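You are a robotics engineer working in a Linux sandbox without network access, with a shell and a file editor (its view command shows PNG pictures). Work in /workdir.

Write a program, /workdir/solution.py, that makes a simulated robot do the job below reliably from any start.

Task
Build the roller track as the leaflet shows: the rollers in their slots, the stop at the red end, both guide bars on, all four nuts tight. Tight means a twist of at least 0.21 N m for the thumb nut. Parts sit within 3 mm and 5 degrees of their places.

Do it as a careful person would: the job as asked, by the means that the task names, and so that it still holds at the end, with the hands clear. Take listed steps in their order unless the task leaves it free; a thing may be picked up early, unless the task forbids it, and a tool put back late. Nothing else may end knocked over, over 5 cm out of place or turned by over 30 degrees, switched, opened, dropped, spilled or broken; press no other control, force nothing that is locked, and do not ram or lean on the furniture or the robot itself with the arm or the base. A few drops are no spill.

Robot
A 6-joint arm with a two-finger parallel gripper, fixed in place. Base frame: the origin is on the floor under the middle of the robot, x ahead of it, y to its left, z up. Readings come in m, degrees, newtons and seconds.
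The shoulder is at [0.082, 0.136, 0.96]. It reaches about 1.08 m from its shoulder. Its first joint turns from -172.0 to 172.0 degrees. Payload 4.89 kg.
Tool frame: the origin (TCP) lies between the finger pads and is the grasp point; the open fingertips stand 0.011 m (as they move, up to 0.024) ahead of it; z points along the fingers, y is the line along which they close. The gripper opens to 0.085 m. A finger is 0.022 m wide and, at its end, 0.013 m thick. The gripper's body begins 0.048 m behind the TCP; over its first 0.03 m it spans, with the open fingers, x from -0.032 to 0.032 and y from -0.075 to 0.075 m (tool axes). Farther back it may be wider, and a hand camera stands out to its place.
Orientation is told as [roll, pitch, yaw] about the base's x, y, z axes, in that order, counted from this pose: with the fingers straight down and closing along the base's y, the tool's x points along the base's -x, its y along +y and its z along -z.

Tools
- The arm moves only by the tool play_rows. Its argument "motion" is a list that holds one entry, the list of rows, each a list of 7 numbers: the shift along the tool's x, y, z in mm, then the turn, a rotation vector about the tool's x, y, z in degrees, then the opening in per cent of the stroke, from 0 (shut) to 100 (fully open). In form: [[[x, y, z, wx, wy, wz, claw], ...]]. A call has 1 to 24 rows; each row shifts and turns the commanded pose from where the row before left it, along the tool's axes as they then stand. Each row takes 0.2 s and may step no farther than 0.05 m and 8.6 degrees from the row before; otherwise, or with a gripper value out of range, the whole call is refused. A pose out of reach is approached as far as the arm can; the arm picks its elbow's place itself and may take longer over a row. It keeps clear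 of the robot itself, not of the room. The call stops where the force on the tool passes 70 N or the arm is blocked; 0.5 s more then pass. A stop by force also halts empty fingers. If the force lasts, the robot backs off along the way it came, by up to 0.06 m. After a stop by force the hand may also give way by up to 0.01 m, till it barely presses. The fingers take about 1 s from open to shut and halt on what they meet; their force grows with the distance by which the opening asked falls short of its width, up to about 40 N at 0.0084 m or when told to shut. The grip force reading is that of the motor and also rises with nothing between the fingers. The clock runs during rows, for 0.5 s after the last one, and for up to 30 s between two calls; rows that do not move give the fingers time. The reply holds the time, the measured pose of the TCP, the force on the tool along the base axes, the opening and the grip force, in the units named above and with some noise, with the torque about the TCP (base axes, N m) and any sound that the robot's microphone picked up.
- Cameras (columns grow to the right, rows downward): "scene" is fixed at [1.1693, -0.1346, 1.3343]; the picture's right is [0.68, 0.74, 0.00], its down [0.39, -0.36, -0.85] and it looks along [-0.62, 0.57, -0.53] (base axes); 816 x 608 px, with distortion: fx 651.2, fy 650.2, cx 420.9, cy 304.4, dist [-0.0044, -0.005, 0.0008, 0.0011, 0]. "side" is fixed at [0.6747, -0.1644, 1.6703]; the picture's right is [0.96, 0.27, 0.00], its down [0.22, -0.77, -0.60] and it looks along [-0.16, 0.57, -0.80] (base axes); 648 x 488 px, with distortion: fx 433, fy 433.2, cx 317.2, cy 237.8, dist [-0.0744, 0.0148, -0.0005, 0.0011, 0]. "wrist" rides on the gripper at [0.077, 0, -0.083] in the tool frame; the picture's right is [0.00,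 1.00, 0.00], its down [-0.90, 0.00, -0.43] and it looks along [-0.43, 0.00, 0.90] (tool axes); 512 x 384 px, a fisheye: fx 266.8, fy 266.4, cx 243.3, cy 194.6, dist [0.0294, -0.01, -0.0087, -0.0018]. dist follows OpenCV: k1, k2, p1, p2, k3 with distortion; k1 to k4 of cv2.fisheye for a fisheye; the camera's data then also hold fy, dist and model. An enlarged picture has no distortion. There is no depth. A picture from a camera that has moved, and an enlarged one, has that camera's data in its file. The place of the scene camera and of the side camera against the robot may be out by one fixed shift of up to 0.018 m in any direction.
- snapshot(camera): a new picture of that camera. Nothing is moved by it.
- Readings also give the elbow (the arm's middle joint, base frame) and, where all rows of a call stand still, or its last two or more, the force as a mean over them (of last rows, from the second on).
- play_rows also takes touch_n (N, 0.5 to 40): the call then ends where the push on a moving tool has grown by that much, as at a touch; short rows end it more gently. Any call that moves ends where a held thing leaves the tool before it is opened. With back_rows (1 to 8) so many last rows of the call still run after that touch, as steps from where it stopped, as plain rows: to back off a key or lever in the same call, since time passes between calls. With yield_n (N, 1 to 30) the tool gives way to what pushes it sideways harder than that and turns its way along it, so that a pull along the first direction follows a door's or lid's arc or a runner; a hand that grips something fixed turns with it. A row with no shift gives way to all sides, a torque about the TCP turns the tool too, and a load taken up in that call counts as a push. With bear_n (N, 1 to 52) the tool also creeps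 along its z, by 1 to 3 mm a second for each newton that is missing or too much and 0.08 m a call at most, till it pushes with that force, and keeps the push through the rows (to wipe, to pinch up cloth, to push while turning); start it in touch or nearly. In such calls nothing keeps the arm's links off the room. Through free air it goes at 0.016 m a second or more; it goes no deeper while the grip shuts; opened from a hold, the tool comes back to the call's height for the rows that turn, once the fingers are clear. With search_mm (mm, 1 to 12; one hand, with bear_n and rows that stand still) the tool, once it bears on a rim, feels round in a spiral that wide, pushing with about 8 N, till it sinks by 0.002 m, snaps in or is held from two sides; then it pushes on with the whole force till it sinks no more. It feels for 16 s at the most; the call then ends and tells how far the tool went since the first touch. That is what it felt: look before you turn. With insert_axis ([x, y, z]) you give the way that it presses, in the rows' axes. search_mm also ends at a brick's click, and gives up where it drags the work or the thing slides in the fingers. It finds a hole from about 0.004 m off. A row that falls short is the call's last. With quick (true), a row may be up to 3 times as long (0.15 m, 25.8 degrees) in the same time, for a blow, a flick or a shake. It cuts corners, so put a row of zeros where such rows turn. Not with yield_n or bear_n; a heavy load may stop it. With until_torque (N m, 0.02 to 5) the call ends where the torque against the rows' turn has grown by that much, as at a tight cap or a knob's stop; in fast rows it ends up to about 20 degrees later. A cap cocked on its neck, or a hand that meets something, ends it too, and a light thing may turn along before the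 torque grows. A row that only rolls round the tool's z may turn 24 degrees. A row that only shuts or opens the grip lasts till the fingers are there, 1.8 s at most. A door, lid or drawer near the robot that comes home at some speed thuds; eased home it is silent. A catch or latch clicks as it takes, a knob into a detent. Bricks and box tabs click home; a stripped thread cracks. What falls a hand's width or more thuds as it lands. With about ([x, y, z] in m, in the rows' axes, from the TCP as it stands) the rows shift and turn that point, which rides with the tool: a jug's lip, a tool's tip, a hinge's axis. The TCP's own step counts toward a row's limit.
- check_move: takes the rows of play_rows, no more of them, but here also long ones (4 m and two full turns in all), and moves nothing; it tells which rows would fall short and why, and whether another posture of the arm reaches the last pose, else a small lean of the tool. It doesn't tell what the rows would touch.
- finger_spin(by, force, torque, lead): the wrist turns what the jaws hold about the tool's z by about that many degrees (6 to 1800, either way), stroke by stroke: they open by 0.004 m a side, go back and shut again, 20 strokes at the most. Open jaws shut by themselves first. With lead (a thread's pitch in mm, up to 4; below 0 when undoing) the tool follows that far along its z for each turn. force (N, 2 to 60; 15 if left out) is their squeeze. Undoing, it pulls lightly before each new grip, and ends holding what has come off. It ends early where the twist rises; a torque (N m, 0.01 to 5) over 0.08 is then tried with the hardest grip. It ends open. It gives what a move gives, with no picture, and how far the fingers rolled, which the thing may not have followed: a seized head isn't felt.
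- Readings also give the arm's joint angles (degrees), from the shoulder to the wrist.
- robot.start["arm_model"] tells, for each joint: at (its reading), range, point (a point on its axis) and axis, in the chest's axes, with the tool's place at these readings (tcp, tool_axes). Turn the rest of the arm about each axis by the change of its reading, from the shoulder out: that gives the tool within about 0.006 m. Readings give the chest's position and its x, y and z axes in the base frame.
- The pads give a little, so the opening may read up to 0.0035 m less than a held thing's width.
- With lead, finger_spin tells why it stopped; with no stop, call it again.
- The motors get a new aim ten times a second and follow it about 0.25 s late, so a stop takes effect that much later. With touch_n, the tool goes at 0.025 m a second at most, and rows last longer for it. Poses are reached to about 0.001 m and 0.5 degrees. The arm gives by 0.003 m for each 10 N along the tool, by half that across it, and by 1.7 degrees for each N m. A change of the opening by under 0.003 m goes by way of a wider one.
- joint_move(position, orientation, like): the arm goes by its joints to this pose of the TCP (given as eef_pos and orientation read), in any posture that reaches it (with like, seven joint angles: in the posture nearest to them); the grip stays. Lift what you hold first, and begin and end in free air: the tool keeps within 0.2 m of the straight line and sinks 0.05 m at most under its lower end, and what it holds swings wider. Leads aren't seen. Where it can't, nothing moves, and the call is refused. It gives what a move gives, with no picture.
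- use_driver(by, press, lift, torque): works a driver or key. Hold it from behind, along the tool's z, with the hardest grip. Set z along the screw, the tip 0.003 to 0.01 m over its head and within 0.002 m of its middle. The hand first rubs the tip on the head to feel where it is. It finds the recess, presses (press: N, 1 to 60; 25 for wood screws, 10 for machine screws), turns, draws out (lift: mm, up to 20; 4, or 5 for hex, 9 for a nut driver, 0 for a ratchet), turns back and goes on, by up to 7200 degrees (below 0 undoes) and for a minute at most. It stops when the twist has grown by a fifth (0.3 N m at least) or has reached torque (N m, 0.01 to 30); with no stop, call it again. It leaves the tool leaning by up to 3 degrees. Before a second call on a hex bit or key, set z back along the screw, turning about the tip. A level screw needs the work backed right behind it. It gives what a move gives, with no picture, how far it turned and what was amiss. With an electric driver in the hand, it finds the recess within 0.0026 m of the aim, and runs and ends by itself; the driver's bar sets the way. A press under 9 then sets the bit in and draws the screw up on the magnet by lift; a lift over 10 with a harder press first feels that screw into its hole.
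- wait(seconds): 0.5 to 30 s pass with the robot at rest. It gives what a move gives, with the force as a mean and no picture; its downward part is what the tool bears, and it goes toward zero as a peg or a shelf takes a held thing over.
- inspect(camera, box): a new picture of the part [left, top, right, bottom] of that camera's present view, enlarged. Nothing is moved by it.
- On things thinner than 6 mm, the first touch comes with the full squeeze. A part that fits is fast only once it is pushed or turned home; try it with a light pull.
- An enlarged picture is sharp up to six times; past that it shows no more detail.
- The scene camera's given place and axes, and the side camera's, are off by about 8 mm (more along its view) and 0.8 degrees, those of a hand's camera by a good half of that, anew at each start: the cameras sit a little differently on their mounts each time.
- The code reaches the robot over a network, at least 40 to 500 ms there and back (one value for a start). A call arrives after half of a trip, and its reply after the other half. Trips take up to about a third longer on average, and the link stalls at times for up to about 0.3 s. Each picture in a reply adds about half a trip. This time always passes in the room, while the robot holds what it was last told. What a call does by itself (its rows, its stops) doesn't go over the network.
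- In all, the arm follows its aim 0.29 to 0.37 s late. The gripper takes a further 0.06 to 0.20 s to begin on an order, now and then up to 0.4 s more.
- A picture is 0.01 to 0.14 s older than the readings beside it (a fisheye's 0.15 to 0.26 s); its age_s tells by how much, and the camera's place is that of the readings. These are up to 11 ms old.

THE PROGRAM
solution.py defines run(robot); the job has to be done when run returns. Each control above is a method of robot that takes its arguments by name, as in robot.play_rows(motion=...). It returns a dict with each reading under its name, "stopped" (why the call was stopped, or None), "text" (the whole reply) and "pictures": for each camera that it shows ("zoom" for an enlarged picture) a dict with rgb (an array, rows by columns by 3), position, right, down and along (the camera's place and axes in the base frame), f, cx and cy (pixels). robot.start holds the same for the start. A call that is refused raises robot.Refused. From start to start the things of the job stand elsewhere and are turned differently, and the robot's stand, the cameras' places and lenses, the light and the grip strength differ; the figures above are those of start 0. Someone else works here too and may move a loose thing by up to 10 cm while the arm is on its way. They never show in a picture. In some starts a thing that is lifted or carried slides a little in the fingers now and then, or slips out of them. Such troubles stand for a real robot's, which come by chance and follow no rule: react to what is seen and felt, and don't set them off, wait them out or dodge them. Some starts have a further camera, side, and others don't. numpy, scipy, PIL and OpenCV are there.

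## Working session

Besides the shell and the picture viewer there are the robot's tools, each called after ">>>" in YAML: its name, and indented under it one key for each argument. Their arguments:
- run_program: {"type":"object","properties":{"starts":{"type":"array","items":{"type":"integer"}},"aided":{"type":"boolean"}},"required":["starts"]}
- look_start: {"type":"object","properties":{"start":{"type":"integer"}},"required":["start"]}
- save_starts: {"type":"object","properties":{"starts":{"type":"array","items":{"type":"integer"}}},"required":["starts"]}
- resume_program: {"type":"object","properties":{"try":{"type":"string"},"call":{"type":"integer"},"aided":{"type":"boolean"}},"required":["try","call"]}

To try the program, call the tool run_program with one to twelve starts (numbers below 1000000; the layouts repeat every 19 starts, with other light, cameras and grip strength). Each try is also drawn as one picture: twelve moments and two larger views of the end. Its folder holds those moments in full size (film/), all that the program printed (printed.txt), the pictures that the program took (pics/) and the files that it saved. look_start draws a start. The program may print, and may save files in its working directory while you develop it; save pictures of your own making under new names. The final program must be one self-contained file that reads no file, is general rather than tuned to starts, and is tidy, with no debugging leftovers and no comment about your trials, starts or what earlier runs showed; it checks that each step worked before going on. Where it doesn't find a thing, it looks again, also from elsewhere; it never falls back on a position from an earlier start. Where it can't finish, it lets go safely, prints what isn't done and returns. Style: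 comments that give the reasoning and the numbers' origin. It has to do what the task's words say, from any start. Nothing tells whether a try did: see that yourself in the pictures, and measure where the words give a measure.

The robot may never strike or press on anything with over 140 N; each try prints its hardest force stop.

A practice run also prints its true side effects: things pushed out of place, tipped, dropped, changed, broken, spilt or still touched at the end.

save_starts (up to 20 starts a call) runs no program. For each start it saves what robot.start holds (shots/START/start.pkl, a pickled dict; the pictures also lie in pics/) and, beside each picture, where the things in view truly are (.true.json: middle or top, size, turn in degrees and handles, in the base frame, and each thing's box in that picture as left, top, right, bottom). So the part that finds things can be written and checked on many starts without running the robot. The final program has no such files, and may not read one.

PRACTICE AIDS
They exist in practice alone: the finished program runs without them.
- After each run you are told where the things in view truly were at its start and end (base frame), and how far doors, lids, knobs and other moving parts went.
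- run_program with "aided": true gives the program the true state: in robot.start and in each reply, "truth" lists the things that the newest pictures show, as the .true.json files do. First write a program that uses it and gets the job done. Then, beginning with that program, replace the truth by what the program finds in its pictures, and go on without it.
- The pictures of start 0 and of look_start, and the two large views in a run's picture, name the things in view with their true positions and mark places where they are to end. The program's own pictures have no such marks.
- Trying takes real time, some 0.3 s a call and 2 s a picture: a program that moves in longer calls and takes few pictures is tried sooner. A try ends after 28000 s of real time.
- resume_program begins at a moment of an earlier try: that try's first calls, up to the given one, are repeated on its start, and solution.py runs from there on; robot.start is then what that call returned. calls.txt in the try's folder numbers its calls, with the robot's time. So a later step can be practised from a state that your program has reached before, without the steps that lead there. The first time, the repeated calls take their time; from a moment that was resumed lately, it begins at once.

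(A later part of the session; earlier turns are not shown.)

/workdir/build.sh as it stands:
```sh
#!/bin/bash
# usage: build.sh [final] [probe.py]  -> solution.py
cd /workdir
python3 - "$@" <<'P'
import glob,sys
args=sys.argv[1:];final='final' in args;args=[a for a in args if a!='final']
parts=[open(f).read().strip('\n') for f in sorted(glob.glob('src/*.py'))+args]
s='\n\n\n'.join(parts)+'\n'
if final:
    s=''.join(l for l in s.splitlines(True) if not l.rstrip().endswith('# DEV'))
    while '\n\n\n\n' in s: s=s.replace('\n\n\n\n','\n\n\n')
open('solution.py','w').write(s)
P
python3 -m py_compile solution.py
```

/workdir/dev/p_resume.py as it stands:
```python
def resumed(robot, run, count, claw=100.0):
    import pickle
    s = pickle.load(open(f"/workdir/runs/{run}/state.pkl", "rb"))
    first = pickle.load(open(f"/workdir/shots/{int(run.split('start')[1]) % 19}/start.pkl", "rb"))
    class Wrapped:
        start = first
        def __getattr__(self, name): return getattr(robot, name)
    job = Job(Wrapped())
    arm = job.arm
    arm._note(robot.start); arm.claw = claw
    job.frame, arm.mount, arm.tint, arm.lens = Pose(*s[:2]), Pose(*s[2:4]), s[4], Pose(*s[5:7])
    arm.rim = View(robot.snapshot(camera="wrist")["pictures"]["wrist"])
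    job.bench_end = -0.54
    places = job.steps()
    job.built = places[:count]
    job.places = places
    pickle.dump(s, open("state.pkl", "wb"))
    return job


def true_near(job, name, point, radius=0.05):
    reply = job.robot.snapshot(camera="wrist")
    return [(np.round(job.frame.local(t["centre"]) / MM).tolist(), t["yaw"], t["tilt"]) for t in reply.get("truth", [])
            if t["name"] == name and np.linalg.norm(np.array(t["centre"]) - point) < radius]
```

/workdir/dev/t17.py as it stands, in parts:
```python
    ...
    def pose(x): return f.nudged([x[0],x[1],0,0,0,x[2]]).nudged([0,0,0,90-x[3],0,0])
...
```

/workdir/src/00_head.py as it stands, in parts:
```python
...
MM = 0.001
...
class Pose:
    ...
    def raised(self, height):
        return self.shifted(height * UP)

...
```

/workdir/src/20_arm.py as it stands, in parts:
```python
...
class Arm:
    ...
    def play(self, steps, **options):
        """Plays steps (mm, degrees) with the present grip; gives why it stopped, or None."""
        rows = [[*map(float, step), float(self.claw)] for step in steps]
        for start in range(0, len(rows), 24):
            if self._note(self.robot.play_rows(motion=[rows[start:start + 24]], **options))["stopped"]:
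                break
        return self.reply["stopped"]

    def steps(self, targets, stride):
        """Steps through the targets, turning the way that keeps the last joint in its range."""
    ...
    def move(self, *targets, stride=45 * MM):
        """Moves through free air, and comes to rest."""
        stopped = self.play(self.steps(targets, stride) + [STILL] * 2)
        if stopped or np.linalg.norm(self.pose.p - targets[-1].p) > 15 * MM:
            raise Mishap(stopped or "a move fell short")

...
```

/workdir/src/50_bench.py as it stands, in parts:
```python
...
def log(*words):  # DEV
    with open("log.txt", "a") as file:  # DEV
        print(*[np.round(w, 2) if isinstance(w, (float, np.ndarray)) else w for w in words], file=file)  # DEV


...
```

>>> run_program:
  starts: [112,113,114,115,116,117,118,120,123,126,129,132]
  aided: true

```text
start 112: the program ran to its end; ended at 1712 s after 826 calls; force stops 0; side effects: none; picture: runs/046_start112/film.png
truly, at the start (base frame, m): track roller middle [0.021, 0.757, 0.752], turned -46.0 degrees; track roller middle [0.09, 0.667, 0.766], turned -45.0 degrees; track roller middle [0.129, 0.627, 0.766], turned -45.0 degrees; track roller middle [0.188, 0.552, 0.752], turned 130.0 degrees; track roller middle [0.508, 0.204, 0.766], turned -38.0 degrees; track roller middle [0.552, 0.17, 0.766], turned -38.0 degrees; track roller middle [0.596, 0.135, 0.766], turned -38.0 degrees; track roller middle [0.711, 0.14, 0.752], turned 139.0 degrees; end stop middle [0.23, 0.826, 0.761], turned 83.0 degrees; guide bar middle [0.554, 0.579, 0.748], turned -44.0 degrees; guide bar middle [0.445, 0.565, 0.748], turned -39.0 degrees; thumb nut middle [0.691, 0.353, 0.749], turned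 112.0 degrees; thumb nut middle [0.704, 0.296, 0.749], turned 128.0 degrees; thumb nut middle [0.78, 0.475, 0.749], turned -35.0 degrees; thumb nut middle [0.825, 0.378, 0.749], turned 176.0 degrees; roller holder middle [0.11, 0.647, 0.755], turned -45.0 degrees
truly, at the end (base frame, m): track roller middle [0.222, 0.534, 0.776], turned -45.0 degrees; track roller middle [0.254, 0.502, 0.776], turned -45.0 degrees; track roller middle [0.287, 0.471, 0.776], turned -45.0 degrees; track roller middle [0.318, 0.439, 0.776], turned 135.0 degrees; track roller middle [0.35, 0.407, 0.776], turned -45.0 degrees; track roller middle [0.382, 0.374, 0.776], turned -45.0 degrees; track roller middle [0.413, 0.343, 0.776], turned -45.0 degrees; track roller middle [0.446, 0.311, 0.776], turned -45.0 degrees; end stop middle [0.478, 0.28, 0.793], turned 135.0 degrees; guide bar middle [0.286, 0.343, 0.793], turned -45.0 degrees; guide bar middle [0.414, 0.472, 0.793], turned -45.0 degrees; thumb nut middle [0.526, 0.36, 0.81], turned 73.0 degrees; thumb nut middle [0.397, 0.231, 0.81], turned 13.0 degrees; thumb nut middle [0.303, 0.582, 0.81], turned -77.0 degrees; thumb nut middle [0.174, 0.454, 0.81], turned 137.0 degrees; roller holder middle [0.574, 0.152, 0.755], turned -38.0 degrees

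start 113: the program ran to its end; ended at 1804 s after 885 calls; force stops 0; side effects: none; picture: runs/046_start113/film.png
truly, at the start (base frame, m): track roller middle [0.159, 0.752, 0.766], turned -52.0 degrees; track roller middle [0.193, 0.708, 0.766], turned -52.0 degrees; track roller middle [0.228, 0.663, 0.766], turned -52.0 degrees; track roller middle [0.262, 0.619, 0.766], turned -52.0 degrees; track roller middle [0.616, 0.244, 0.766], turned -33.0 degrees; track roller middle [0.663, 0.214, 0.766], turned -33.0 degrees; track roller middle [0.71, 0.184, 0.766], turned -33.0 degrees; track roller middle [0.875, 0.161, 0.752], turned 133.0 degrees; end stop middle [0.401, 0.816, 0.761], turned 107.0 degrees; guide bar middle [0.634, 0.59, 0.748], turned -47.0 degrees; guide bar middle [0.539, 0.566, 0.748], turned -42.0 degrees; thumb nut middle [0.729, 0.419, 0.749], turned 138.0 degrees; thumb nut middle [0.816, 0.335, 0.749], turned -113.0 degrees; thumb nut middle [0.842, 0.425, 0.749], turned -9.0 degrees; thumb nut middle [0.905, 0.478, 0.749], turned 34.0 degrees
truly, at the end (base frame, m): track roller middle [0.328, 0.568, 0.776], turned -45.0 degrees; track roller middle [0.36, 0.537, 0.776], turned -45.0 degrees; track roller middle [0.392, 0.505, 0.776], turned -45.0 degrees; track roller middle [0.424, 0.474, 0.776], turned -45.0 degrees; track roller middle [0.456, 0.442, 0.776], turned -45.0 degrees; track roller middle [0.487, 0.409, 0.776], turned -45.0 degrees; track roller middle [0.519, 0.377, 0.776], turned -45.0 degrees; track roller middle [0.552, 0.346, 0.776], turned 135.0 degrees; end stop middle [0.584, 0.314, 0.793], turned 135.0 degrees; guide bar middle [0.392, 0.378, 0.793], turned -45.0 degrees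; guide bar middle [0.521, 0.506, 0.793], turned -45.0 degrees; thumb nut middle [0.632, 0.395, 0.81], turned 82.0 degrees; thumb nut middle [0.503, 0.266, 0.81], turned 133.0 degrees; thumb nut middle [0.409, 0.618, 0.81], turned -49.0 degrees; thumb nut middle [0.28, 0.489, 0.81], turned -6.0 degrees; roller holder middle [0.687, 0.199, 0.755], turned -33.0 degrees

start 114: the program ran to its end; ended at 1858 s after 987 calls; force stops 0; side effects: none; picture: runs/046_start114/film.png
truly, at the start (base frame, m): track roller middle [0.156, 0.828, 0.756], turned -33.0 degrees; track roller middle [0.198, 0.745, 0.766], turned -58.0 degrees; track roller middle [0.227, 0.697, 0.766], turned -58.0 degrees; track roller middle [0.257, 0.649, 0.766], turned -58.0 degrees; track roller middle [0.62, 0.251, 0.766], turned -44.0 degrees; track roller middle [0.661, 0.213, 0.766], turned -44.0 degrees; track roller middle [0.701, 0.174, 0.766], turned -44.0 degrees; track roller middle [0.851, 0.16, 0.752], turned -45.0 degrees; end stop middle [0.392, 0.952, 0.761], turned -160.0 degrees; guide bar middle [0.56, 0.616, 0.748], turned -46.0 degrees; guide bar middle [0.576, 0.534, 0.748], turned -46.0 degrees; thumb nut middle [0.789, 0.366, 0.749], turned -119.0 degrees; thumb nut middle [0.805, 0.295, 0.749], turned -49.0 degrees; thumb nut middle [0.785, 0.46, 0.749], turned 136.0 degrees; thumb nut middle [0.94, 0.514, 0.749], turned -5.0 degrees; roller holder middle [0.681, 0.193, 0.755], turned -44.0 degrees
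truly, at the end (base frame, m): track roller middle [0.329, 0.57, 0.776], turned -45.0 degrees; track roller middle [0.361, 0.539, 0.776], turned -45.0 degrees; track roller middle [0.393, 0.507, 0.776], turned -45.0 degrees; track roller middle [0.425, 0.474, 0.776], turned -45.0 degrees; track roller middle [0.457, 0.442, 0.776], turned -45.0 degrees; track roller middle [0.488, 0.411, 0.776], turned -45.0 degrees; track roller middle [0.52, 0.379, 0.776], turned -45.0 degrees; track roller middle [0.553, 0.347, 0.776], turned -45.0 degrees; end stop middle [0.583, 0.315, 0.793], turned 135.0 degrees; guide bar middle [0.393, 0.378, 0.793], turned -45.0 degrees; guide bar middle [0.521, 0.507, 0.793], turned -45.0 degrees; thumb nut middle [0.632, 0.395, 0.81], turned -159.0 degrees; thumb nut middle [0.503, 0.266, 0.81], turned -165.0 degrees; thumb nut middle [0.409, 0.618, 0.81], turned 96.0 degrees; thumb nut middle [0.28, 0.489, 0.81], turned -127.0 degrees; roller holder middle [0.681, 0.193, 0.755], turned -44.0 degrees
Beginning again with the roller: stopped in row 14: the held thing left the tool; the commanded pose is now the measured one
Beginning again with the thumb nut: stopped in row 14: the held thing left the tool; the commanded pose is now the measured one

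start 115: the program ran to its end; ended at 1668 s after 898 calls; force stops 0; side effects: none; picture: runs/046_start115/film.png
truly, at the start (base frame, m): track roller middle [0.179, 0.706, 0.756], turned -81.0 degrees; track roller middle [0.289, 0.677, 0.766], turned -42.0 degrees; track roller middle [0.33, 0.64, 0.766], turned -42.0 degrees; track roller middle [0.372, 0.602, 0.766], turned -42.0 degrees; track roller middle [0.711, 0.271, 0.766], turned -46.0 degrees; track roller middle [0.75, 0.231, 0.766], turned -46.0 degrees; track roller middle [0.79, 0.191, 0.766], turned -46.0 degrees; track roller middle [0.926, 0.143, 0.752], turned 123.0 degrees; end stop middle [0.475, 0.886, 0.761], turned 64.0 degrees; guide bar middle [0.706, 0.561, 0.748], turned -44.0 degrees; guide bar middle [0.643, 0.566, 0.748], turned -45.0 degrees; thumb nut middle [0.844, 0.369, 0.749], turned 45.0 degrees; thumb nut middle [0.878, 0.311, 0.749], turned -122.0 degrees; thumb nut middle [1.003, 0.482, 0.749], turned -88.0 degrees; thumb nut middle [0.955, 0.451, 0.749], turned 131.0 degrees; roller holder middle [0.31, 0.659, 0.755], turned -42.0 degrees
truly, at the end (base frame, m): track roller middle [0.399, 0.569, 0.776], turned -45.0 degrees; track roller middle [0.43, 0.537, 0.776], turned -45.0 degrees; track roller middle [0.462, 0.505, 0.776], turned -45.0 degrees; track roller middle [0.494, 0.473, 0.776], turned -45.0 degrees; track roller middle [0.526, 0.442, 0.776], turned -45.0 degrees; track roller middle [0.558, 0.41, 0.776], turned -45.0 degrees; track roller middle [0.59, 0.378, 0.776], turned -45.0 degrees; track roller middle [0.621, 0.346, 0.776], turned 135.0 degrees; end stop middle [0.654, 0.315, 0.793], turned 135.0 degrees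; guide bar middle [0.462, 0.378, 0.793], turned -45.0 degrees; guide bar middle [0.59, 0.506, 0.793], turned -45.0 degrees; thumb nut middle [0.703, 0.395, 0.81], turned 4.0 degrees; thumb nut middle [0.574, 0.266, 0.81], turned 130.0 degrees; thumb nut middle [0.351, 0.489, 0.81], turned -147.0 degrees; thumb nut middle [0.48, 0.618, 0.81], turned 74.0 degrees; roller holder middle [0.77, 0.211, 0.755], turned -46.0 degrees
Beginning again with the roller: stopped in row 12: the held thing left the tool; the commanded pose is now the measured one

start 116: the program ran to its end; ended at 1708 s after 861 calls; force stops 0; side effects: none; picture: runs/046_start116/film.png
truly, at the start (base frame, m): track roller middle [0.118, 0.794, 0.752], turned 144.0 degrees; track roller middle [0.186, 0.702, 0.766], turned -49.0 degrees; track roller middle [0.223, 0.66, 0.766], turned -49.0 degrees; track roller middle [0.281, 0.577, 0.752], turned -40.0 degrees; track roller middle [0.681, 0.241, 0.766], turned -43.0 degrees; track roller middle [0.722, 0.203, 0.766], turned -43.0 degrees; track roller middle [0.763, 0.165, 0.766], turned -43.0 degrees; track roller middle [0.804, 0.127, 0.766], turned -43.0 degrees; end stop middle [0.446, 0.847, 0.761], turned -16.0 degrees; guide bar middle [0.598, 0.61, 0.748], turned 139.0 degrees; guide bar middle [0.532, 0.552, 0.748], turned -50.0 degrees; thumb nut middle [0.709, 0.372, 0.749], turned -108.0 degrees; thumb nut middle [0.848, 0.347, 0.749], turned -178.0 degrees; thumb nut middle [0.78, 0.428, 0.749], turned -30.0 degrees; thumb nut middle [0.907, 0.226, 0.749], turned -130.0 degrees; roller holder middle [0.743, 0.184, 0.755], turned -43.0 degrees
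truly, at the end (base frame, m): track roller middle [0.329, 0.569, 0.776], turned 135.0 degrees; track roller middle [0.36, 0.537, 0.776], turned -45.0 degrees; track roller middle [0.392, 0.505, 0.776], turned -45.0 degrees; track roller middle [0.424, 0.474, 0.776], turned -45.0 degrees; track roller middle [0.455, 0.441, 0.776], turned -45.0 degrees; track roller middle [0.488, 0.41, 0.776], turned -45.0 degrees; track roller middle [0.519, 0.379, 0.776], turned -45.0 degrees; track roller middle [0.551, 0.347, 0.776], turned -45.0 degrees; end stop middle [0.584, 0.315, 0.793], turned -45.0 degrees; guide bar middle [0.392, 0.378, 0.793], turned 135.0 degrees; guide bar middle [0.52, 0.507, 0.793], turned -45.0 degrees; thumb nut middle [0.632, 0.395, 0.81], turned -165.0 degrees; thumb nut middle [0.409, 0.618, 0.81], turned 140.0 degrees; thumb nut middle [0.503, 0.266, 0.81], turned -144.0 degrees; thumb nut middle [0.28, 0.489, 0.81], turned -170.0 degrees; roller holder middle [0.743, 0.184, 0.755], turned -43.0 degrees

start 117: the program ran to its end; ended at 2146 s after 979 calls; force stops 0; side effects: none; picture: runs/046_start117/film.png
truly, at the start (base frame, m): track roller middle [0.18, 0.873, 0.752], turned -34.0 degrees; track roller middle [0.198, 0.75, 0.766], turned -45.0 degrees; track roller middle [0.237, 0.711, 0.766], turned -45.0 degrees; track roller middle [0.277, 0.671, 0.766], turned -45.0 degrees; track roller middle [0.693, 0.255, 0.766], turned -37.0 degrees; track roller middle [0.738, 0.221, 0.766], turned -37.0 degrees; track roller middle [0.783, 0.188, 0.766], turned -37.0 degrees; track roller middle [0.827, 0.154, 0.766], turned -37.0 degrees; end stop middle [0.417, 0.849, 0.761], turned 29.0 degrees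; guide bar middle [0.655, 0.644, 0.748], turned -41.0 degrees; guide bar middle [0.61, 0.56, 0.748], turned -45.0 degrees; thumb nut middle [0.778, 0.385, 0.749], turned -137.0 degrees; thumb nut middle [0.861, 0.328, 0.749], turned -127.0 degrees; thumb nut middle [0.705, 0.377, 0.749], turned -58.0 degrees; thumb nut middle [0.834, 0.447, 0.749], turned -6.0 degrees; roller holder middle [0.217, 0.731, 0.755], turned -45.0 degrees
truly, at the end (base frame, m): track roller middle [0.364, 0.603, 0.776], turned -45.0 degrees; track roller middle [0.395, 0.572, 0.776], turned -45.0 degrees; track roller middle [0.427, 0.541, 0.776], turned -45.0 degrees; track roller middle [0.46, 0.508, 0.776], turned -45.0 degrees; track roller middle [0.49, 0.477, 0.776], turned -45.0 degrees; track roller middle [0.523, 0.445, 0.776], turned -45.0 degrees; track roller middle [0.554, 0.414, 0.776], turned -45.0 degrees; track roller middle [0.587, 0.381, 0.776], turned -45.0 degrees; end stop middle [0.618, 0.35, 0.793], turned -45.0 degrees; guide bar middle [0.426, 0.413, 0.793], turned -45.0 degrees; guide bar middle [0.556, 0.542, 0.793], turned -45.0 degrees; thumb nut middle [0.316, 0.524, 0.81], turned -167.0 degrees; thumb nut middle [0.444, 0.653, 0.81], turned -160.0 degrees; thumb nut middle [0.667, 0.43, 0.81], turned -88.0 degrees; thumb nut middle [0.538, 0.302, 0.81], turned -109.0 degrees; roller holder middle [0.76, 0.205, 0.755], turned -37.0 degrees

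start 118: the program ran to its end; ended at 1612 s after 860 calls; force stops 1, the hardest at 70 N; side effects: none; picture: runs/046_start118/film.png
truly, at the start (base frame, m): track roller middle [0.142, 0.779, 0.766], turned -59.0 degrees; track roller middle [0.171, 0.731, 0.766], turned -59.0 degrees; track roller middle [0.199, 0.683, 0.766], turned -59.0 degrees; track roller middle [0.228, 0.635, 0.766], turned -59.0 degrees; track roller middle [0.6, 0.267, 0.766], turned -45.0 degrees; track roller middle [0.64, 0.228, 0.766], turned -45.0 degrees; track roller middle [0.679, 0.188, 0.766], turned -45.0 degrees; track roller middle [0.719, 0.149, 0.766], turned -45.0 degrees; end stop middle [0.323, 0.849, 0.761], turned 30.0 degrees; guide bar middle [0.649, 0.607, 0.748], turned 138.0 degrees; guide bar middle [0.52, 0.565, 0.748], turned -43.0 degrees; thumb nut middle [0.732, 0.411, 0.749], turned -50.0 degrees; thumb nut middle [0.736, 0.345, 0.749], turned -146.0 degrees; thumb nut middle [0.653, 0.513, 0.749], turned -176.0 degrees; thumb nut middle [0.842, 0.506, 0.749], turned 163.0 degrees; roller holder middle [0.185, 0.707, 0.755], turned -59.0 degrees
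truly, at the end (base frame, m): track roller middle [0.293, 0.603, 0.776], turned -45.0 degrees; track roller middle [0.325, 0.572, 0.776], turned -45.0 degrees; track roller middle [0.356, 0.54, 0.776], turned -45.0 degrees; track roller middle [0.388, 0.508, 0.776], turned -45.0 degrees; track roller middle [0.42, 0.477, 0.776], turned -45.0 degrees; track roller middle [0.452, 0.444, 0.776], turned -45.0 degrees; track roller middle [0.484, 0.412, 0.776], turned -45.0 degrees; track roller middle [0.516, 0.381, 0.776], turned -45.0 degrees; end stop middle [0.548, 0.35, 0.793], turned -45.0 degrees; guide bar middle [0.356, 0.412, 0.793], turned 135.0 degrees; guide bar middle [0.485, 0.542, 0.793], turned -45.0 degrees; thumb nut middle [0.374, 0.653, 0.81], turned -89.0 degrees; thumb nut middle [0.468, 0.302, 0.81], turned 100.0 degrees; thumb nut middle [0.596, 0.43, 0.81], turned 145.0 degrees; thumb nut middle [0.245, 0.524, 0.81], turned 110.0 degrees; roller holder middle [0.659, 0.208, 0.755], turned -45.0 degrees

start 120: the program ran to its end; ended at 1775 s after 893 calls; force stops 0; side effects: none; picture: runs/046_start120/film.png
truly, at the start (base frame, m): track roller middle [0.059, 0.68, 0.766], turned -33.0 degrees; track roller middle [0.106, 0.649, 0.766], turned -33.0 degrees; track roller middle [0.153, 0.618, 0.766], turned -33.0 degrees; track roller middle [0.258, 0.552, 0.752], turned -46.0 degrees; track roller middle [0.547, 0.191, 0.766], turned -41.0 degrees; track roller middle [0.589, 0.154, 0.766], turned -41.0 degrees; track roller middle [0.631, 0.117, 0.766], turned -41.0 degrees; track roller middle [0.759, 0.063, 0.752], turned 125.0 degrees; end stop middle [0.291, 0.75, 0.761], turned 36.0 degrees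; guide bar middle [0.567, 0.492, 0.748], turned -42.0 degrees; guide bar middle [0.498, 0.455, 0.748], turned -48.0 degrees; thumb nut middle [0.664, 0.274, 0.749], turned -139.0 degrees; thumb nut middle [0.75, 0.229, 0.749], turned -130.0 degrees; thumb nut middle [0.795, 0.278, 0.749], turned -94.0 degrees; thumb nut middle [0.744, 0.326, 0.749], turned -151.0 degrees; roller holder middle [0.61, 0.135, 0.755], turned -41.0 degrees
truly, at the end (base frame, m): track roller middle [0.259, 0.498, 0.776], turned -45.0 degrees; track roller middle [0.291, 0.467, 0.776], turned -45.0 degrees; track roller middle [0.323, 0.435, 0.776], turned -45.0 degrees; track roller middle [0.354, 0.403, 0.776], turned -45.0 degrees; track roller middle [0.386, 0.371, 0.776], turned -45.0 degrees; track roller middle [0.417, 0.339, 0.776], turned -45.0 degrees; track roller middle [0.45, 0.308, 0.776], turned -45.0 degrees; track roller middle [0.482, 0.276, 0.776], turned 135.0 degrees; end stop middle [0.513, 0.244, 0.793], turned -45.0 degrees; guide bar middle [0.322, 0.308, 0.793], turned -45.0 degrees; guide bar middle [0.45, 0.436, 0.793], turned -45.0 degrees; thumb nut middle [0.561, 0.324, 0.81], turned 123.0 degrees; thumb nut middle [0.432, 0.196, 0.81], turned 118.0 degrees; thumb nut middle [0.21, 0.418, 0.81], turned -139.0 degrees; thumb nut middle [0.338, 0.547, 0.81], turned 172.0 degrees; roller holder middle [0.61, 0.135, 0.755], turned -41.0 degrees

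start 123: the program ran to its end; ended at 1683 s after 890 calls; force stops 0; side effects: none; picture: runs/046_start123/film.png
truly, at the start (base frame, m): track roller middle [0.219, 0.758, 0.766], turned -40.0 degrees; track roller middle [0.262, 0.722, 0.766], turned -40.0 degrees; track roller middle [0.305, 0.686, 0.766], turned -40.0 degrees; track roller middle [0.348, 0.65, 0.766], turned -40.0 degrees; track roller middle [0.702, 0.274, 0.766], turned -52.0 degrees; track roller middle [0.736, 0.229, 0.766], turned -52.0 degrees; track roller middle [0.77, 0.185, 0.766], turned -52.0 degrees; track roller middle [0.805, 0.141, 0.766], turned -52.0 degrees; end stop middle [0.446, 0.87, 0.761], turned 16.0 degrees; guide bar middle [0.651, 0.644, 0.748], turned -50.0 degrees; guide bar middle [0.629, 0.566, 0.748], turned -47.0 degrees; thumb nut middle [0.842, 0.425, 0.749], turned -112.0 degrees; thumb nut middle [0.897, 0.267, 0.749], turned -56.0 degrees; thumb nut middle [0.791, 0.397, 0.749], turned -42.0 degrees; thumb nut middle [0.931, 0.447, 0.749], turned -36.0 degrees; roller holder middle [0.753, 0.207, 0.755], turned -52.0 degrees
truly, at the end (base frame, m): track roller middle [0.398, 0.568, 0.776], turned -45.0 degrees; track roller middle [0.431, 0.536, 0.776], turned -45.0 degrees; track roller middle [0.463, 0.505, 0.776], turned -45.0 degrees; track roller middle [0.495, 0.475, 0.776], turned -45.0 degrees; track roller middle [0.527, 0.442, 0.776], turned -45.0 degrees; track roller middle [0.558, 0.41, 0.776], turned -45.0 degrees; track roller middle [0.591, 0.379, 0.776], turned -45.0 degrees; track roller middle [0.623, 0.348, 0.776], turned -45.0 degrees; end stop middle [0.654, 0.314, 0.793], turned -45.0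 degrees; guide bar middle [0.464, 0.378, 0.793], turned -45.0 degrees; guide bar middle [0.592, 0.507, 0.793], turned -45.0 degrees; thumb nut middle [0.574, 0.266, 0.81], turned 153.0 degrees; thumb nut middle [0.351, 0.489, 0.81], turned -93.0 degrees; thumb nut middle [0.703, 0.395, 0.81], turned -106.0 degrees; thumb nut middle [0.48, 0.618, 0.81], turned -73.0 degrees; roller holder middle [0.753, 0.207, 0.755], turned -52.0 degrees
Beginning again with the guide bar: stopped in row 6: the held thing left the tool; the commanded pose is now the measured one

start 126: the program ran to its end; ended at 1655 s after 870 calls; force stops 0; side effects: none; picture: runs/046_start126/film.png
truly, at the start (base frame, m): track roller middle [0.21, 0.781, 0.766], turned -60.0 degrees; track roller middle [0.238, 0.732, 0.766], turned -60.0 degrees; track roller middle [0.267, 0.684, 0.766], turned -60.0 degrees; track roller middle [0.295, 0.636, 0.766], turned -60.0 degrees; track roller middle [0.695, 0.251, 0.766], turned -45.0 degrees; track roller middle [0.735, 0.212, 0.766], turned -45.0 degrees; track roller middle [0.774, 0.172, 0.766], turned -45.0 degrees; track roller middle [0.814, 0.132, 0.766], turned -45.0 degrees; end stop middle [0.45, 0.882, 0.761], turned -85.0 degrees; guide bar middle [0.67, 0.585, 0.748], turned -45.0 degrees; guide bar middle [0.629, 0.548, 0.748], turned -48.0 degrees; thumb nut middle [0.831, 0.401, 0.749], turned -142.0 degrees; thumb nut middle [0.887, 0.285, 0.749], turned -135.0 degrees; thumb nut middle [0.849, 0.338, 0.749], turned -14.0 degrees; thumb nut middle [0.94, 0.522, 0.749], turned -141.0 degrees
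truly, at the end (base frame, m): track roller middle [0.399, 0.568, 0.776], turned -45.0 degrees; track roller middle [0.43, 0.536, 0.776], turned -45.0 degrees; track roller middle [0.463, 0.505, 0.776], turned -45.0 degrees; track roller middle [0.494, 0.473, 0.776], turned -45.0 degrees; track roller middle [0.526, 0.441, 0.776], turned -45.0 degrees; track roller middle [0.558, 0.409, 0.776], turned -45.0 degrees; track roller middle [0.59, 0.378, 0.776], turned -45.0 degrees; track roller middle [0.622, 0.345, 0.776], turned -45.0 degrees; end stop middle [0.654, 0.315, 0.793], turned -45.0 degrees; guide bar middle [0.463, 0.376, 0.793], turned -45.0 degrees; guide bar middle [0.591, 0.505, 0.793], turned -45.0 degrees; thumb nut middle [0.703, 0.395, 0.81], turned 164.0 degrees; thumb nut middle [0.351, 0.489, 0.81], turned -173.0 degrees; thumb nut middle [0.574, 0.266, 0.81], turned -129.0 degrees; thumb nut middle [0.48, 0.618, 0.81], turned 178.0 degrees; roller holder middle [0.755, 0.192, 0.755], turned -45.0 degrees

start 129: the program ran to its end; ended at 1695 s after 886 calls; force stops 0; side effects: none; picture: runs/046_start129/film.png
truly, at the start (base frame, m): track roller middle [0.0, 0.641, 0.766], turned -34.0 degrees; track roller middle [0.046, 0.609, 0.766], turned -34.0 degrees; track roller middle [0.092, 0.578, 0.766], turned -34.0 degrees; track roller middle [0.138, 0.546, 0.766], turned -34.0 degrees; track roller middle [0.477, 0.209, 0.766], turned -48.0 degrees; track roller middle [0.515, 0.168, 0.766], turned -48.0 degrees; track roller middle [0.553, 0.127, 0.766], turned -48.0 degrees; track roller middle [0.591, 0.085, 0.766], turned -48.0 degrees; end stop middle [0.22, 0.825, 0.761], turned 75.0 degrees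; guide bar middle [0.471, 0.577, 0.748], turned 132.0 degrees; guide bar middle [0.391, 0.53, 0.748], turned 123.0 degrees; thumb nut middle [0.589, 0.346, 0.749], turned -111.0 degrees; thumb nut middle [0.668, 0.384, 0.749], turned -146.0 degrees; thumb nut middle [0.737, 0.409, 0.749], turned 59.0 degrees; thumb nut middle [0.69, 0.179, 0.749], turned 132.0 degrees; roller holder middle [0.534, 0.147, 0.755], turned -48.0 degrees
truly, at the end (base frame, m): track roller middle [0.187, 0.499, 0.776], turned -45.0 degrees; track roller middle [0.218, 0.467, 0.776], turned -45.0 degrees; track roller middle [0.251, 0.436, 0.776], turned -45.0 degrees; track roller middle [0.282, 0.404, 0.776], turned -45.0 degrees; track roller middle [0.315, 0.371, 0.776], turned -45.0 degrees; track roller middle [0.346, 0.34, 0.776], turned -45.0 degrees; track roller middle [0.379, 0.308, 0.776], turned -45.0 degrees; track roller middle [0.41, 0.276, 0.776], turned -45.0 degrees; end stop middle [0.441, 0.244, 0.793], turned 135.0 degrees; guide bar middle [0.25, 0.308, 0.793], turned 135.0 degrees; guide bar middle [0.379, 0.436, 0.793], turned 135.0 degrees; thumb nut middle [0.49, 0.324, 0.81], turned -160.0 degrees; thumb nut middle [0.268, 0.547, 0.81], turned 178.0 degrees; thumb nut middle [0.139, 0.418, 0.81], turned 21.0 degrees; thumb nut middle [0.362, 0.196, 0.81], turned 19.0 degrees; roller holder middle [0.534, 0.147, 0.755], turned -48.0 degrees

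start 132: the program ran to its end; ended at 2252 s after 1078 calls; force stops 0; side effects: none; picture: runs/046_start132/film.png
truly, at the start (base frame, m): track roller middle [0.159, 0.752, 0.766], turned -52.0 degrees; track roller middle [0.193, 0.708, 0.766], turned -52.0 degrees; track roller middle [0.228, 0.663, 0.766], turned -52.0 degrees; track roller middle [0.262, 0.619, 0.766], turned -52.0 degrees; track roller middle [0.616, 0.244, 0.766], turned -33.0 degrees; track roller middle [0.663, 0.214, 0.766], turned -33.0 degrees; track roller middle [0.71, 0.184, 0.766], turned -33.0 degrees; track roller middle [0.875, 0.161, 0.752], turned 133.0 degrees; end stop middle [0.401, 0.816, 0.761], turned 107.0 degrees; guide bar middle [0.634, 0.59, 0.748], turned -47.0 degrees; guide bar middle [0.539, 0.566, 0.748], turned -42.0 degrees; thumb nut middle [0.729, 0.419, 0.749], turned 138.0 degrees; thumb nut middle [0.816, 0.335, 0.749], turned -113.0 degrees; thumb nut middle [0.842, 0.425, 0.749], turned -9.0 degrees; thumb nut middle [0.905, 0.478, 0.749], turned 34.0 degrees; roller holder middle [0.211, 0.686, 0.755], turned -52.0 degrees
truly, at the end (base frame, m): track roller middle [0.328, 0.569, 0.776], turned -45.0 degrees; track roller middle [0.361, 0.537, 0.776], turned -45.0 degrees; track roller middle [0.393, 0.506, 0.776], turned -45.0 degrees; track roller middle [0.423, 0.474, 0.776], turned -45.0 degrees; track roller middle [0.456, 0.442, 0.776], turned -45.0 degrees; track roller middle [0.487, 0.41, 0.776], turned -45.0 degrees; track roller middle [0.519, 0.378, 0.776], turned -45.0 degrees; track roller middle [0.551, 0.347, 0.776], turned 135.0 degrees; end stop middle [0.583, 0.315, 0.793], turned 135.0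 degrees; guide bar middle [0.392, 0.379, 0.793], turned -45.0 degrees; guide bar middle [0.519, 0.506, 0.793], turned -45.0 degrees; thumb nut middle [0.632, 0.395, 0.81], turned 83.0 degrees; thumb nut middle [0.503, 0.266, 0.81], turned 132.0 degrees; thumb nut middle [0.409, 0.618, 0.81], turned -40.0 degrees; thumb nut middle [0.28, 0.489, 0.81], turned -165.0 degrees; roller holder middle [0.687, 0.199, 0.755], turned -33.0 degrees
Beginning again with the roller: it does not sit in its place
Beginning again with the thumb nut: stopped in row 22: the held thing left the tool; the commanded pose is now the measured one
solution.py:1436: UserWarning: Gimbal lock detected. Setting third angle to zero since it is not possible to uniquely determine all angles.
  located = self.locate(kind, rough)
solution.py:1440: UserWarning: Gimbal lock detected. Setting third angle to zero since it is not possible to uniquely determine all angles.
  if not self.pick(lying, rough, view):
Beginning again with the thumb nut: it has slid, and its ring does not tell which way
```

```bash
cd /workdir; dev/lg.sh runs/046_* | cut -c1-1500
```

```text
== runs/046_start112 built 15 top/turns/past 78.6/31/41 78.6/31/38 78.7/31/42 78.9/26/40 grip 30.7
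agree 0.73 | #1 survey [8 1 2 4]  | #1 take [0.93 -0.22 -2.37] | #8 empty 0.2
== runs/046_start113 built 15 top/turns/past 78.8/21/40 79.2/31/38 79.1/32/42 79.2/20/41 grip 35.5
agree 0.58 | #1 survey [8 1 2 5]  | #7 sits roller [-0.8 -0.9 -3.6] [-0.0 -2.5 0.1] | #8 take [1.17 -1.11 -20.27] | #8 sits roller [0.4 -1.0 -3.6] [-0.0 -2.3 0.2] | #11 drag [-1.09 17.97 0. ] [-1.44 19.04 -0.22] [-0.2 | #12 seat [-0.0 0.38 6.3] | #12 search [-0.93 -0.25 -0.5] | #13 seat [0.25 0.4 6.3] | #13 search [0.74 -0.24 0.1]
== runs/046_start114 built 15 top/turns/past 79.0/23/40 78.8/28/41 78.8/38/40 79.2/47+0/42 grip 32.7
agree 0.66 | #1 survey [8 2 2 4]  | #4 MISHAP stopped in row 14: the held thing left the tool; t [-180.7 -43.5 113.5] [179.9 4.9 -90.3] 0.0 270.2 | #4 survey [5 2 2 4]  | #6 in hand [0.6 0.1 21.0] [180.0 0.1 179.9] 25.0 was [0.3 -0.0 15.8 -180.0 0.3] | #8 seat [-0.08 1.21 17.21] | #8 search [-0.15 1.0 11.71] | #8 in hand [-20.6 0.0 20.1] [180.0 5.0 -0.1] 24.8 was [-19.2 0.0 19.7 180.0 0.0] | #8 seat [0.27 0.25 16.84] | #8 search [0.2 -1.1 3.04] | #10 seat [-0.31 -0.07 19.8] | #10 search [0.54 -0.07 0.4] | #11 drag [ 0.37 18. 0. ] [ 0.58 19.28 -0.19] [-0.9 | #11 seat [0.06 -0.69 9.86] | #11 search [-0.08 0.02 2.86] | #12 seat [0.36 0.64 6.9] | #12 search [0.71 -0.99 0.1] | #15 MISHAP stopped in row 14: the held thing left the tool; t [-47.1 126.8 150.5] [-150.3 19.2 -39.7] 0.3 1546.0 | #15 survey [0 0 0 1] 
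== runs/046_start115 built 15 top/turns/past 78.8/38/41 78.7/10/33 79.0/27/42 78.8/39/44 grip 40.5
agree 0.75 | #1 survey [8 2 2 4]  | #1 seat [-0.19 -0.31 7.28] | #1 search [0.02 0.04 0.38] | #4 seat [-0.34 -0.02 7.33] | #4 search [0.16 0.9 2.23] | #8 MISHAP stopped in row 12: the held thing left the tool; t [182.3 12.1 151.6] [-178.0 -0.1 -91.4] 0.1 425.9 | #8 survey [1 2 2 4] 
== runs/046_start116 built 15 top/turns/past 78.9/28/42 78.8/36/40 78.9/23/41 78.9/33/41 grip 43.8
agree 0.72 | #1 survey [8 1 2 4]  | #1 in hand [-0.7 -0.1 20.3] [-179.9 15.9 -179.0] 24.9 was [0.2 0.0 19.7 -180.0 0.0] | #11 drag [ 2.84 32.88 0. ] [ 3.3 33.64 -0.22] [-1.6 | #15 seat [-0.19 -0.69 7.2] | #15 search [-0.12 0.52 0.1]
== runs/046_start117 built 15 top/turns/past 78.9/47+22/30 78.9/47+12/31 78.9/47+34/35 78.9/47+47+11/31 grip 20.7
agree 0.60 | #1 survey [8 1 2 4]  | #1 seat [0.82 0.22 7.19] | #1 search [0.75 0.29 0.79] | #4 take [0.94 0.44 -3.12] | #4 in hand [-53.7 0.1 24.0] [-180.0 -4.6 179.7] 24.6 was [-53.9 -0.0 21.3 -180.0 -0.4] | #5 seat [1.43 -0.57 9.45] | #5 search [-0.41 -0.57 0.75] | #10 seat [-0.49 0.55 20.48] | #10 search [-0.14 -0.79 0.38] | #11 drag [ 0.03 23. 0. ] [1.030e+00 2.308e+01 2.00 | #13 empty 0.0 | #13 seat [-0.18 -0.61 6.3] | #13 search [0.31 0.31 0.1] | #15 survey [0 0 0 1] 
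== runs/046_start118 built 15 top/turns/past 79.0/18/38 78.9/34/38 78.8/44/38 79.0/25/56 grip 31.8
#1 FORCE ['build' 'find_frame' 'feel_bench_height' 'feel' 'play' '_note'] 52.3 | agree 0.63 | #1 survey [8 1 2 4]  | #11 drag [-1.11 32.98 0. ] [-1.43 33.4 -0.1 ] [-1.3 | #15 near None grasp [-2.4 -1.4 18.1] [180.0 10.0 -150.0] 40.0 t0
== runs/046_start120 built 15 top/turns/past 79.1/43/37 79.1/46/37 79.2/26/38 79.1/33/38 grip 27.8
agree 0.51 | #1 survey [8 1 2 4]  | #2 seat [0.32 -0.43 4.61] | #2 search [0.18 0.7 0.11] | #5 seat [0.13 0.33 7.02] | #5 search [-0.09 0.11 0.72] | #11 drag [ 1.19 22.97 0. ] [ 2. 21.51 0.11] [-1.6 | #13 seat [0.99 0.62 6.6] | #13 search [0.49 -0.3 0.0] | #14 seat [-0.14 0.15 6.3] | #14 search [-0.56 -0.28 -0.1] | #15 empty 0.0
== runs/046_start123 built 15 top/turns/past 79.2/33/34 79.0/47/36 79.2/34/36 78.9/23/36 grip 29.1
agree 0.62 | #1 survey [8 2 2 4]  | #1 in hand [0.6 -0.1 21.7] [180.0 -0.3 -180.0] 24.6 was [0.3 -0.0 15.1 180.0 -0.3] | #10 MISHAP stopped in row 6: the held thing left the tool; th [10.4 225.9 81.7] [-179.9 0.1 -4.4] 0.0 548.9 | #10 survey [0 1 2 4] 
== runs/046_start126 built 15 top/turns/past 79.1/28/39 78.8/23/40 78.9/46/39 78.9/35/38 grip 29.6
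agree 0.66 | #1 survey [8 2 2 4]  | #11 drag [ 0.99 17.97 0. ] [1.150e+00 1.673e+01 1.00 | #15 seat [0.52 -1.24 6.8] | #15 search [-0.75 0.88 0.0]
== runs/046_start129 built 15 top/turns/past 79.1/28/35 79.2/47+0/37 79.1/25/35 79.1/47+0/39 grip 28.8
agree 0.56 | #1 survey [8 1 2 4]  | #3 seat [-0.29 -0.13 7.17] | #3 search [-0.15 -0.41 0.47] | #10 seat [-0.7 0.12 2.98] | #11 seat [-0.25 0.18 6.84] | #11 search [0.53 -0.32 -0.06] | #12 seat [0.72 0.81 6.3] | #12 search [0.93 -0.11 0.2] | #13 seat [0.53 0.39 5.6] | #13 search [1.17 -0.25 -0.7] | #14 seat [0.71 0.35 6.5] | #14 search [0.5 -0.43 -0.1] | #15 seat [0.52 0.41 6.2] | #15 search [0.66 -0.3 0.2]
== runs/046_start132 built 15 top/turns/past 79.3/21/39 79.2/34/40 79.0/23/42 79.0/29/45 grip 32.3
agree 0.73 | #1 survey [8 1 2 4]  | #5 seat [0.43 -0.29 3.24] | #8 near None grasp [-0.0 4.0 18.8] [-168.0 0.0 180.0] 37.0 t0 | #8 in hand [-55.8 0.0 0.8] [-180.0 -18.2 -0.1] 24.9 was [-53.3 0.0 1.5 180.0 -14.7] | #8 seat [0.49 0.55 14.83] | #8 search [0.56 0.48 14.63] | #8 in hand [-55.9 -0.0 1.1] [180.0 -18.0 0.0] 24.9 was [-53.3 0.0 1.5 180.0 -14.7] | #8 seat [0.21 -1.21 11.34] | #8 search [0.07 -1.21 3.34] | #8 sits roller [-0.5 -0.0 -6.1] [-0.0 3.0 -0.1] | #8 MISHAP it does not sit in its place [133.2 34.9 112.1] [180.0 -18.1 90.0] 31.0 553.2 | #8 survey [1 1 2 4]  | #9 in hand [-0.4 -0.1 26.3] [-180.0 -0.5 -180.0] 16.1 was [-0.2 0.0 21.9 -180.0 0.1] | #11 drag [-1.08 17.97 0. ] [-0.61 19.16 -0.2 ] [-1.9 | #13 seat [-0.52 0.36 6.7] | #13 search [0.75 0.08 -0.0] | #15 MISHAP stopped in row 22: the held thing left the tool; t [-222.3 104.4 152.1] [-179.7 14.9 -105.1] 0.1 1667.0 | #15 survey [0 0 0 1]  | #15 survey [0 0 0 0]  | #15 SET DOWN [-74.1 198.2 9.0] [0.0 0.0 0.0] [-59.3 198.2 29.3] [-180.0 -50.0 -180.0] | #15 SET DOWN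 [-103.7 198.2 9.0] [0.0 0.0 0.0] [-92.7 198.2 23.5] [180.0 -50.0 180.0] | #15 in hand [-3.4 0.2 18.2] [179.9 -0.1 135.1] 26.9 was [-0.0 -0.0 18.2 179.9 -0.1] | #15 MISHAP it has slid and its ring does not tell which way [-159.1 -93.1 123.5] [179.9 0.0 -179.9] 26.9 1910.6 | #15 SET DOWN [-266.7 140.0 9.0] [0.0 0.0 90.0] [-266.7 140.0 27.2] [-180.0 0.0 -90.0] | #15 survey [0 0 0 2] 
```

```bash
cd /workdir && head -3 runs/046_start118/log.txt; grep -h "^frame" runs/046*/log.txt | cut -c1-110; sed -n 30,42p runs/046_start118/calls.txt; sed -n 30,42p runs/046_start117/calls.txt
```

```text
FORCE ['build', 'find_frame', 'feel_bench_height', 'feel', 'play', '_note'] 52.3
frame [420.8 476.6 740.0] [0.0 0.0 -44.9] mount [-1.6 1.6 -5.1] [-0.1 0.0 0.4] 0.63
survey [8, 1, 2, 4] end -0.54 [4.3 381.1 133.5] [64.0 0.0 5.9]
frame [350.0 407.0 740.1] [0.0 0.0 -45.0] mount [-2.5 2.8 2.6] [-0.3 0.6 -0.3] 0.73
frame [456.2 442.0 739.9] [0.0 0.0 -44.9] mount [3.2 -2.1 -5.0] [0.0 -0.2 -0.1] 0.58
frame [457.0 442.5 740.0] [0.0 0.0 -44.9] mount [-1.6 -0.4 0.5] [0.3 0.8 -0.3] 0.66
frame [526.0 442.0 740.1] [0.0 0.0 -45.0] mount [5.1 2.2 6.0] [0.1 -0.3 -0.0] 0.75
frame [455.9 441.8 740.0] [0.0 0.0 -45.0] mount [-2.6 -2.0 2.2] [-0.0 0.0 -0.3] 0.72
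frame [491.3 477.2 740.0] [0.0 0.0 -45.0] mount [-7.7 1.4 -2.0] [0.0 0.2 -0.4] 0.6
frame [420.8 476.6 740.0] [0.0 0.0 -44.9] mount [-1.6 1.6 -5.1] [-0.1 0.0 0.4] 0.63
frame [386.0 371.5 739.9] [0.0 0.0 -45.0] mount [2.2 -1.6 8.8] [-0.0 -0.2 -0.2] 0.51
frame [527.0 442.1 739.9] [0.0 0.0 -45.1] mount [5.6 0.3 8.0] [-0.2 0.2 0.1] 0.62
frame [526.9 441.1 740.0] [0.0 0.0 -45.0] mount [5.1 -4.9 -2.8] [0.3 -0.9 -0.5] 0.66
frame [314.6 372.0 739.9] [0.0 0.0 -45.0] mount [0.5 -2.6 -9.3] [-0.0 0.0 0.4] 0.56
frame [455.8 442.4 739.9] [0.0 0.0 -45.0] mount [-1.1 3.6 1.8] [0.1 0.4 0.1] 0.73
30 42.8 s wait
31 42.9 s inspect
32 45.4 s play_rows
33 49.9 s play_rows
34 52.3 s play_rows
35 56.5 s play_rows
36 57.8 s play_rows
37 61.3 s play_rows
38 61.4 s snapshot
39 64.5 s play_rows
40 64.6 s snapshot
41 68.3 s play_rows
42 68.5 s snapshot
30 52.3 s wait
31 52.7 s inspect
32 55.5 s play_rows
33 60.3 s play_rows
34 63.5 s play_rows
35 68.8 s play_rows
36 70.4 s play_rows
37 74.2 s play_rows
38 74.6 s snapshot
39 78.2 s play_rows
40 78.5 s snapshot
41 82.7 s play_rows
42 83.2 s snapshot
```

```bash
cd /workdir && cat > dev/p_touch.py <<'E'
def run(robot):
    job = resumed(robot, "046_start118", 0, claw=0); arm = job.arm
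    above = arm.pose
    for stride in (3, 3, 3, 3, 3, 3, 2, 2, 2):
        arm.play(arm.steps([above.raised(-0.06)], stride * MM), touch_n=3)
        log(stride, arm.reply["stopped"], arm.force, arm.pose.p[2] / MM, arm.reply["time_s"])
        arm.move(above)
E
./build.sh dev/p_resume.py dev/p_touch.py
```

```text
(no output)
```

>>> resume_program:
  try: "046_start118"
  call: 33
  aided: true

```text
start 118: the program ran to its end; ended at 86 s after 19 calls; force stops 0; side effects: none; picture: runs/047_start118/film.png
truly, at the start (base frame, m): track roller middle [0.142, 0.779, 0.766], turned -59.0 degrees; track roller middle [0.171, 0.731, 0.766], turned -59.0 degrees; track roller middle [0.199, 0.683, 0.766], turned -59.0 degrees; track roller middle [0.228, 0.635, 0.766], turned -59.0 degrees; track roller middle [0.6, 0.267, 0.766], turned -45.0 degrees; track roller middle [0.64, 0.228, 0.766], turned -45.0 degrees; track roller middle [0.679, 0.188, 0.766], turned -45.0 degrees; track roller middle [0.719, 0.149, 0.766], turned -45.0 degrees; end stop middle [0.323, 0.849, 0.761], turned 30.0 degrees; guide bar middle [0.649, 0.607, 0.748], turned 138.0 degrees; guide bar middle [0.52, 0.565, 0.748], turned -43.0 degrees; thumb nut middle [0.732, 0.411, 0.749], turned -50.0 degrees; thumb nut middle [0.736, 0.345, 0.749], turned -146.0 degrees; thumb nut middle [0.653, 0.513, 0.749], turned -176.0 degrees; thumb nut middle [0.842, 0.506, 0.749], turned 163.0 degrees; roller holder middle [0.185, 0.707, 0.755], turned -59.0 degrees
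truly, at the end (base frame, m): track roller middle [0.142, 0.779, 0.766], turned -59.0 degrees; track roller middle [0.171, 0.731, 0.766], turned -59.0 degrees; track roller middle [0.199, 0.683, 0.766], turned -59.0 degrees; track roller middle [0.228, 0.635, 0.766], turned -59.0 degrees; track roller middle [0.6, 0.267, 0.766], turned -45.0 degrees; track roller middle [0.64, 0.228, 0.766], turned -45.0 degrees; track roller middle [0.679, 0.188, 0.766], turned -45.0 degrees; track roller middle [0.719, 0.149, 0.766], turned -45.0 degrees; end stop middle [0.323, 0.849, 0.761], turned 30.0 degrees; guide bar middle [0.649, 0.607, 0.748], turned 138.0 degrees; guide bar middle [0.52, 0.565, 0.748], turned -43.0 degrees; thumb nut middle [0.732, 0.411, 0.749], turned -50.0 degrees; thumb nut middle [0.736, 0.345, 0.749], turned -146.0 degrees; thumb nut middle [0.653, 0.513, 0.749], turned -176.0 degrees; thumb nut middle [0.842, 0.506, 0.749], turned 163.0 degrees; roller holder middle [0.659, 0.208, 0.755], turned -45.0 degrees
```

```bash
cd /workdir && cat runs/047_start118/log.txt | cut -c1-330; grep -h FORCE runs/*/log.txt | awk '{print $5,$6,$7}' | sort | uniq -c
```

```text
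3 stopped in row 9: the force on the tool changed by as much as was asked; the commanded pose now lies on the row's line, as far along as the tool got [ 0.  -1.   0.5] 795.9 52.1
3 stopped in row 9: the force on the tool changed by as much as was asked; the commanded pose now lies on the row's line, as far along as the tool got [0.6 1.5 0.5] 795.9 55.9
3 stopped in row 9: the force on the tool changed by as much as was asked; the commanded pose now lies on the row's line, as far along as the tool got [-0.5  1.2 -0.3] 795.8 59.6
3 stopped in row 9: the force on the tool changed by as much as was asked; the commanded pose now lies on the row's line, as far along as the tool got [0.5 0.1 0. ] 796.0 63.4
3 stopped in row 9: the force on the tool changed by as much as was asked; the commanded pose now lies on the row's line, as far along as the tool got [0.3 0.3 0.2] 795.9 67.2
3 stopped in row 9: the force on the tool changed by as much as was asked; the commanded pose now lies on the row's line, as far along as the tool got [-0.3  0.1  0.6] 795.9 70.9
2 stopped in row 13: the force on the tool changed by as much as was asked; the commanded pose now lies on the row's line, as far along as the tool got [-0.5  0.5  0.1] 795.9 75.4
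2 stopped in row 13: the force on the tool changed by as much as was asked; the commanded pose now lies on the row's line, as far along as the tool got [-0.2 -0.4  0.6] 795.9 79.9
2 stopped in row 13: the force on the tool changed by as much as was asked; the commanded pose now lies on the row's line, as far along as the tool got [-0.8 -0.7  1.5] 796.0 84.3
      2 'feel', 'play', '_note']
      7 'move', 'play', '_note']
      1 'run_down', 'spin', '_note']
```

```bash
cd /workdir && grep FORCE runs/*/log.txt | cut -c1-170; grep -h -B3 -A3 FORCE runs/03*/log.txt | cut -c1-200 | head -40
```

```text
runs/025_start11/log.txt:FORCE ['fetch', 'pick', 'back_off', 'move', 'play', '_note'] 2209.2
runs/025_start11/log.txt:FORCE ['empty_hand', 'set_down', 'travel', 'move', 'play', '_note'] 2212.6
runs/025_start11/log.txt:FORCE ['empty_hand', 'set_down', 'travel', 'move', 'play', '_note'] 2216.0
runs/025_start11/log.txt:FORCE ['empty_hand', 'set_down', 'travel', 'move', 'play', '_note'] 2219.4
runs/025_start11/log.txt:FORCE ['empty_hand', 'set_down', 'travel', 'move', 'play', '_note'] 2222.7
runs/025_start11/log.txt:FORCE ['fetch', 'pick', 'back_off', 'move', 'play', '_note'] 2288.3
runs/025_start11/log.txt:FORCE ['empty_hand', 'set_down', 'travel', 'move', 'play', '_note'] 2292.1
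runs/032_start15/log.txt:FORCE ['build', 'find_frame', 'feel_bench_height', 'feel', 'play', '_note'] 56.1
runs/032_start24/log.txt:FORCE ['build', 'build_in', 'tighten', 'run_down', 'spin', '_note'] 878.5
runs/046_start118/log.txt:FORCE ['build', 'find_frame', 'feel_bench_height', 'feel', 'play', '_note'] 52.3
FORCE ['build', 'find_frame', 'feel_bench_height', 'feel', 'play', '_note'] 56.1
frame [313.7 372.0 739.9] [0.0 0.0 -45.0] mount [-0.1 0.7 4.9] [0.1 0.3 0.1] 0.55
survey [8, 1, 2, 4] end -0.54 [-17.4 406.1 133.5] [64.0 0.0 0.2]
  trial True 0.01 0.27
--
spin [ 0.41  0.47 -1.68] -134.4 450.0 None [(0.813, 117.0)]
spin [ 1.12  0.47 -0.08] -44.2 450.0 None [(0.812, 29.0)]
spin [ 0.56  0.61 -0.28] -134.0 450.0 None [(0.811, -60.0)]
FORCE ['build', 'build_in', 'tighten', 'run_down', 'spin', '_note'] 878.5
spin [-0.08 -0.02  3.22] 42.0 361.0 the force on the tool passed its limit at 70 N (the readings are from after the stop); the commanded pose is now the measured one [(0.81, -65.0)]
turn 0.45 False 47.35 23.5 [(0.81, -91.0)]
turn 0.4 True 26.65 23.6 [(0.81, -100.0)]
```

```bash
cd /workdir && tail -40 runs/046_start118/log.txt | grep -v "^shows\|^ring" | tail -12 | cut -c1-220; grep -h "^frame" runs/0[2-4]*/log.txt | awk '{print $NF}' | sort -n | tr '\n' ' '; echo; for d in runs/03[57]_* runs/046_*; do dev/lg.sh $d | head -1 | grep -o "/[0-9]* " | tr -d '/\n'; done | tr ' ' '\n' | sort -n | uniq -c | awk '{printf "%s:%s ",$2,$1}'
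```

```text
  stroke None [-1.76  7.64  0.26] [-0.02, 0.05, 0.0] 28.0 1546.9
spin [ 0.2  -0.15  0.02] [(0.811, 23.0)]
  stroke None [-1.78  5.45 -0.01] [0.12, -0.04, 0.04] 27.2 1551.8
spin [ 0.35 -0.44 -0.28] [(0.81, -49.0)]
  stroke None [-1.13  3.61 -0.07] [0.21, 0.03, 0.04] 27.4 1556.7
spin [ 0.06 -0.15  0.02] [(0.81, -121.0)]
  stroke None [-1.17  4.61  0.24] [0.01, -0.05, 0.04] 27.7 1561.1
spin [ 0.49 -0.15  0.12] [(0.81, 167.0)]
  stroke stopped in row 5: the torque grew by the amount asked; the c [-0.4  0.4  1. ] [-0.01, -0.03, -0.09] 27.1 1565.5
turn 0.45 True 25.65 31.8 [(0.81, 117.0)]
nut top 79.0 [(0.81, 110.0)]
BUILT thumb nut 1601.0
0.51 0.52 0.55 0.56 0.56 0.56 0.57 0.57 0.57 0.57 0.57 0.58 0.58 0.58 0.59 0.59 0.59 0.6 0.6 0.6 0.6 0.6 0.61 0.61 0.61 0.61 0.62 0.62 0.62 0.63 0.63 0.63 0.63 0.64 0.64 0.64 0.65 0.66 0.66 0.66 0.66 0.66 0.67 0.68 0.68 0.69 0.7 0.7 0.7 0.7 0.7 0.71 0.72 0.73 0.73 0.74 0.74 0.74 0.75 0.8 0.82 
29:1 30:1 31:5 32:2 33:5 34:7 35:8 36:7 37:7 38:17 39:15 40:22 41:11 42:8 43:2 44:1 45:2 46:1 48:1 56:1 
```

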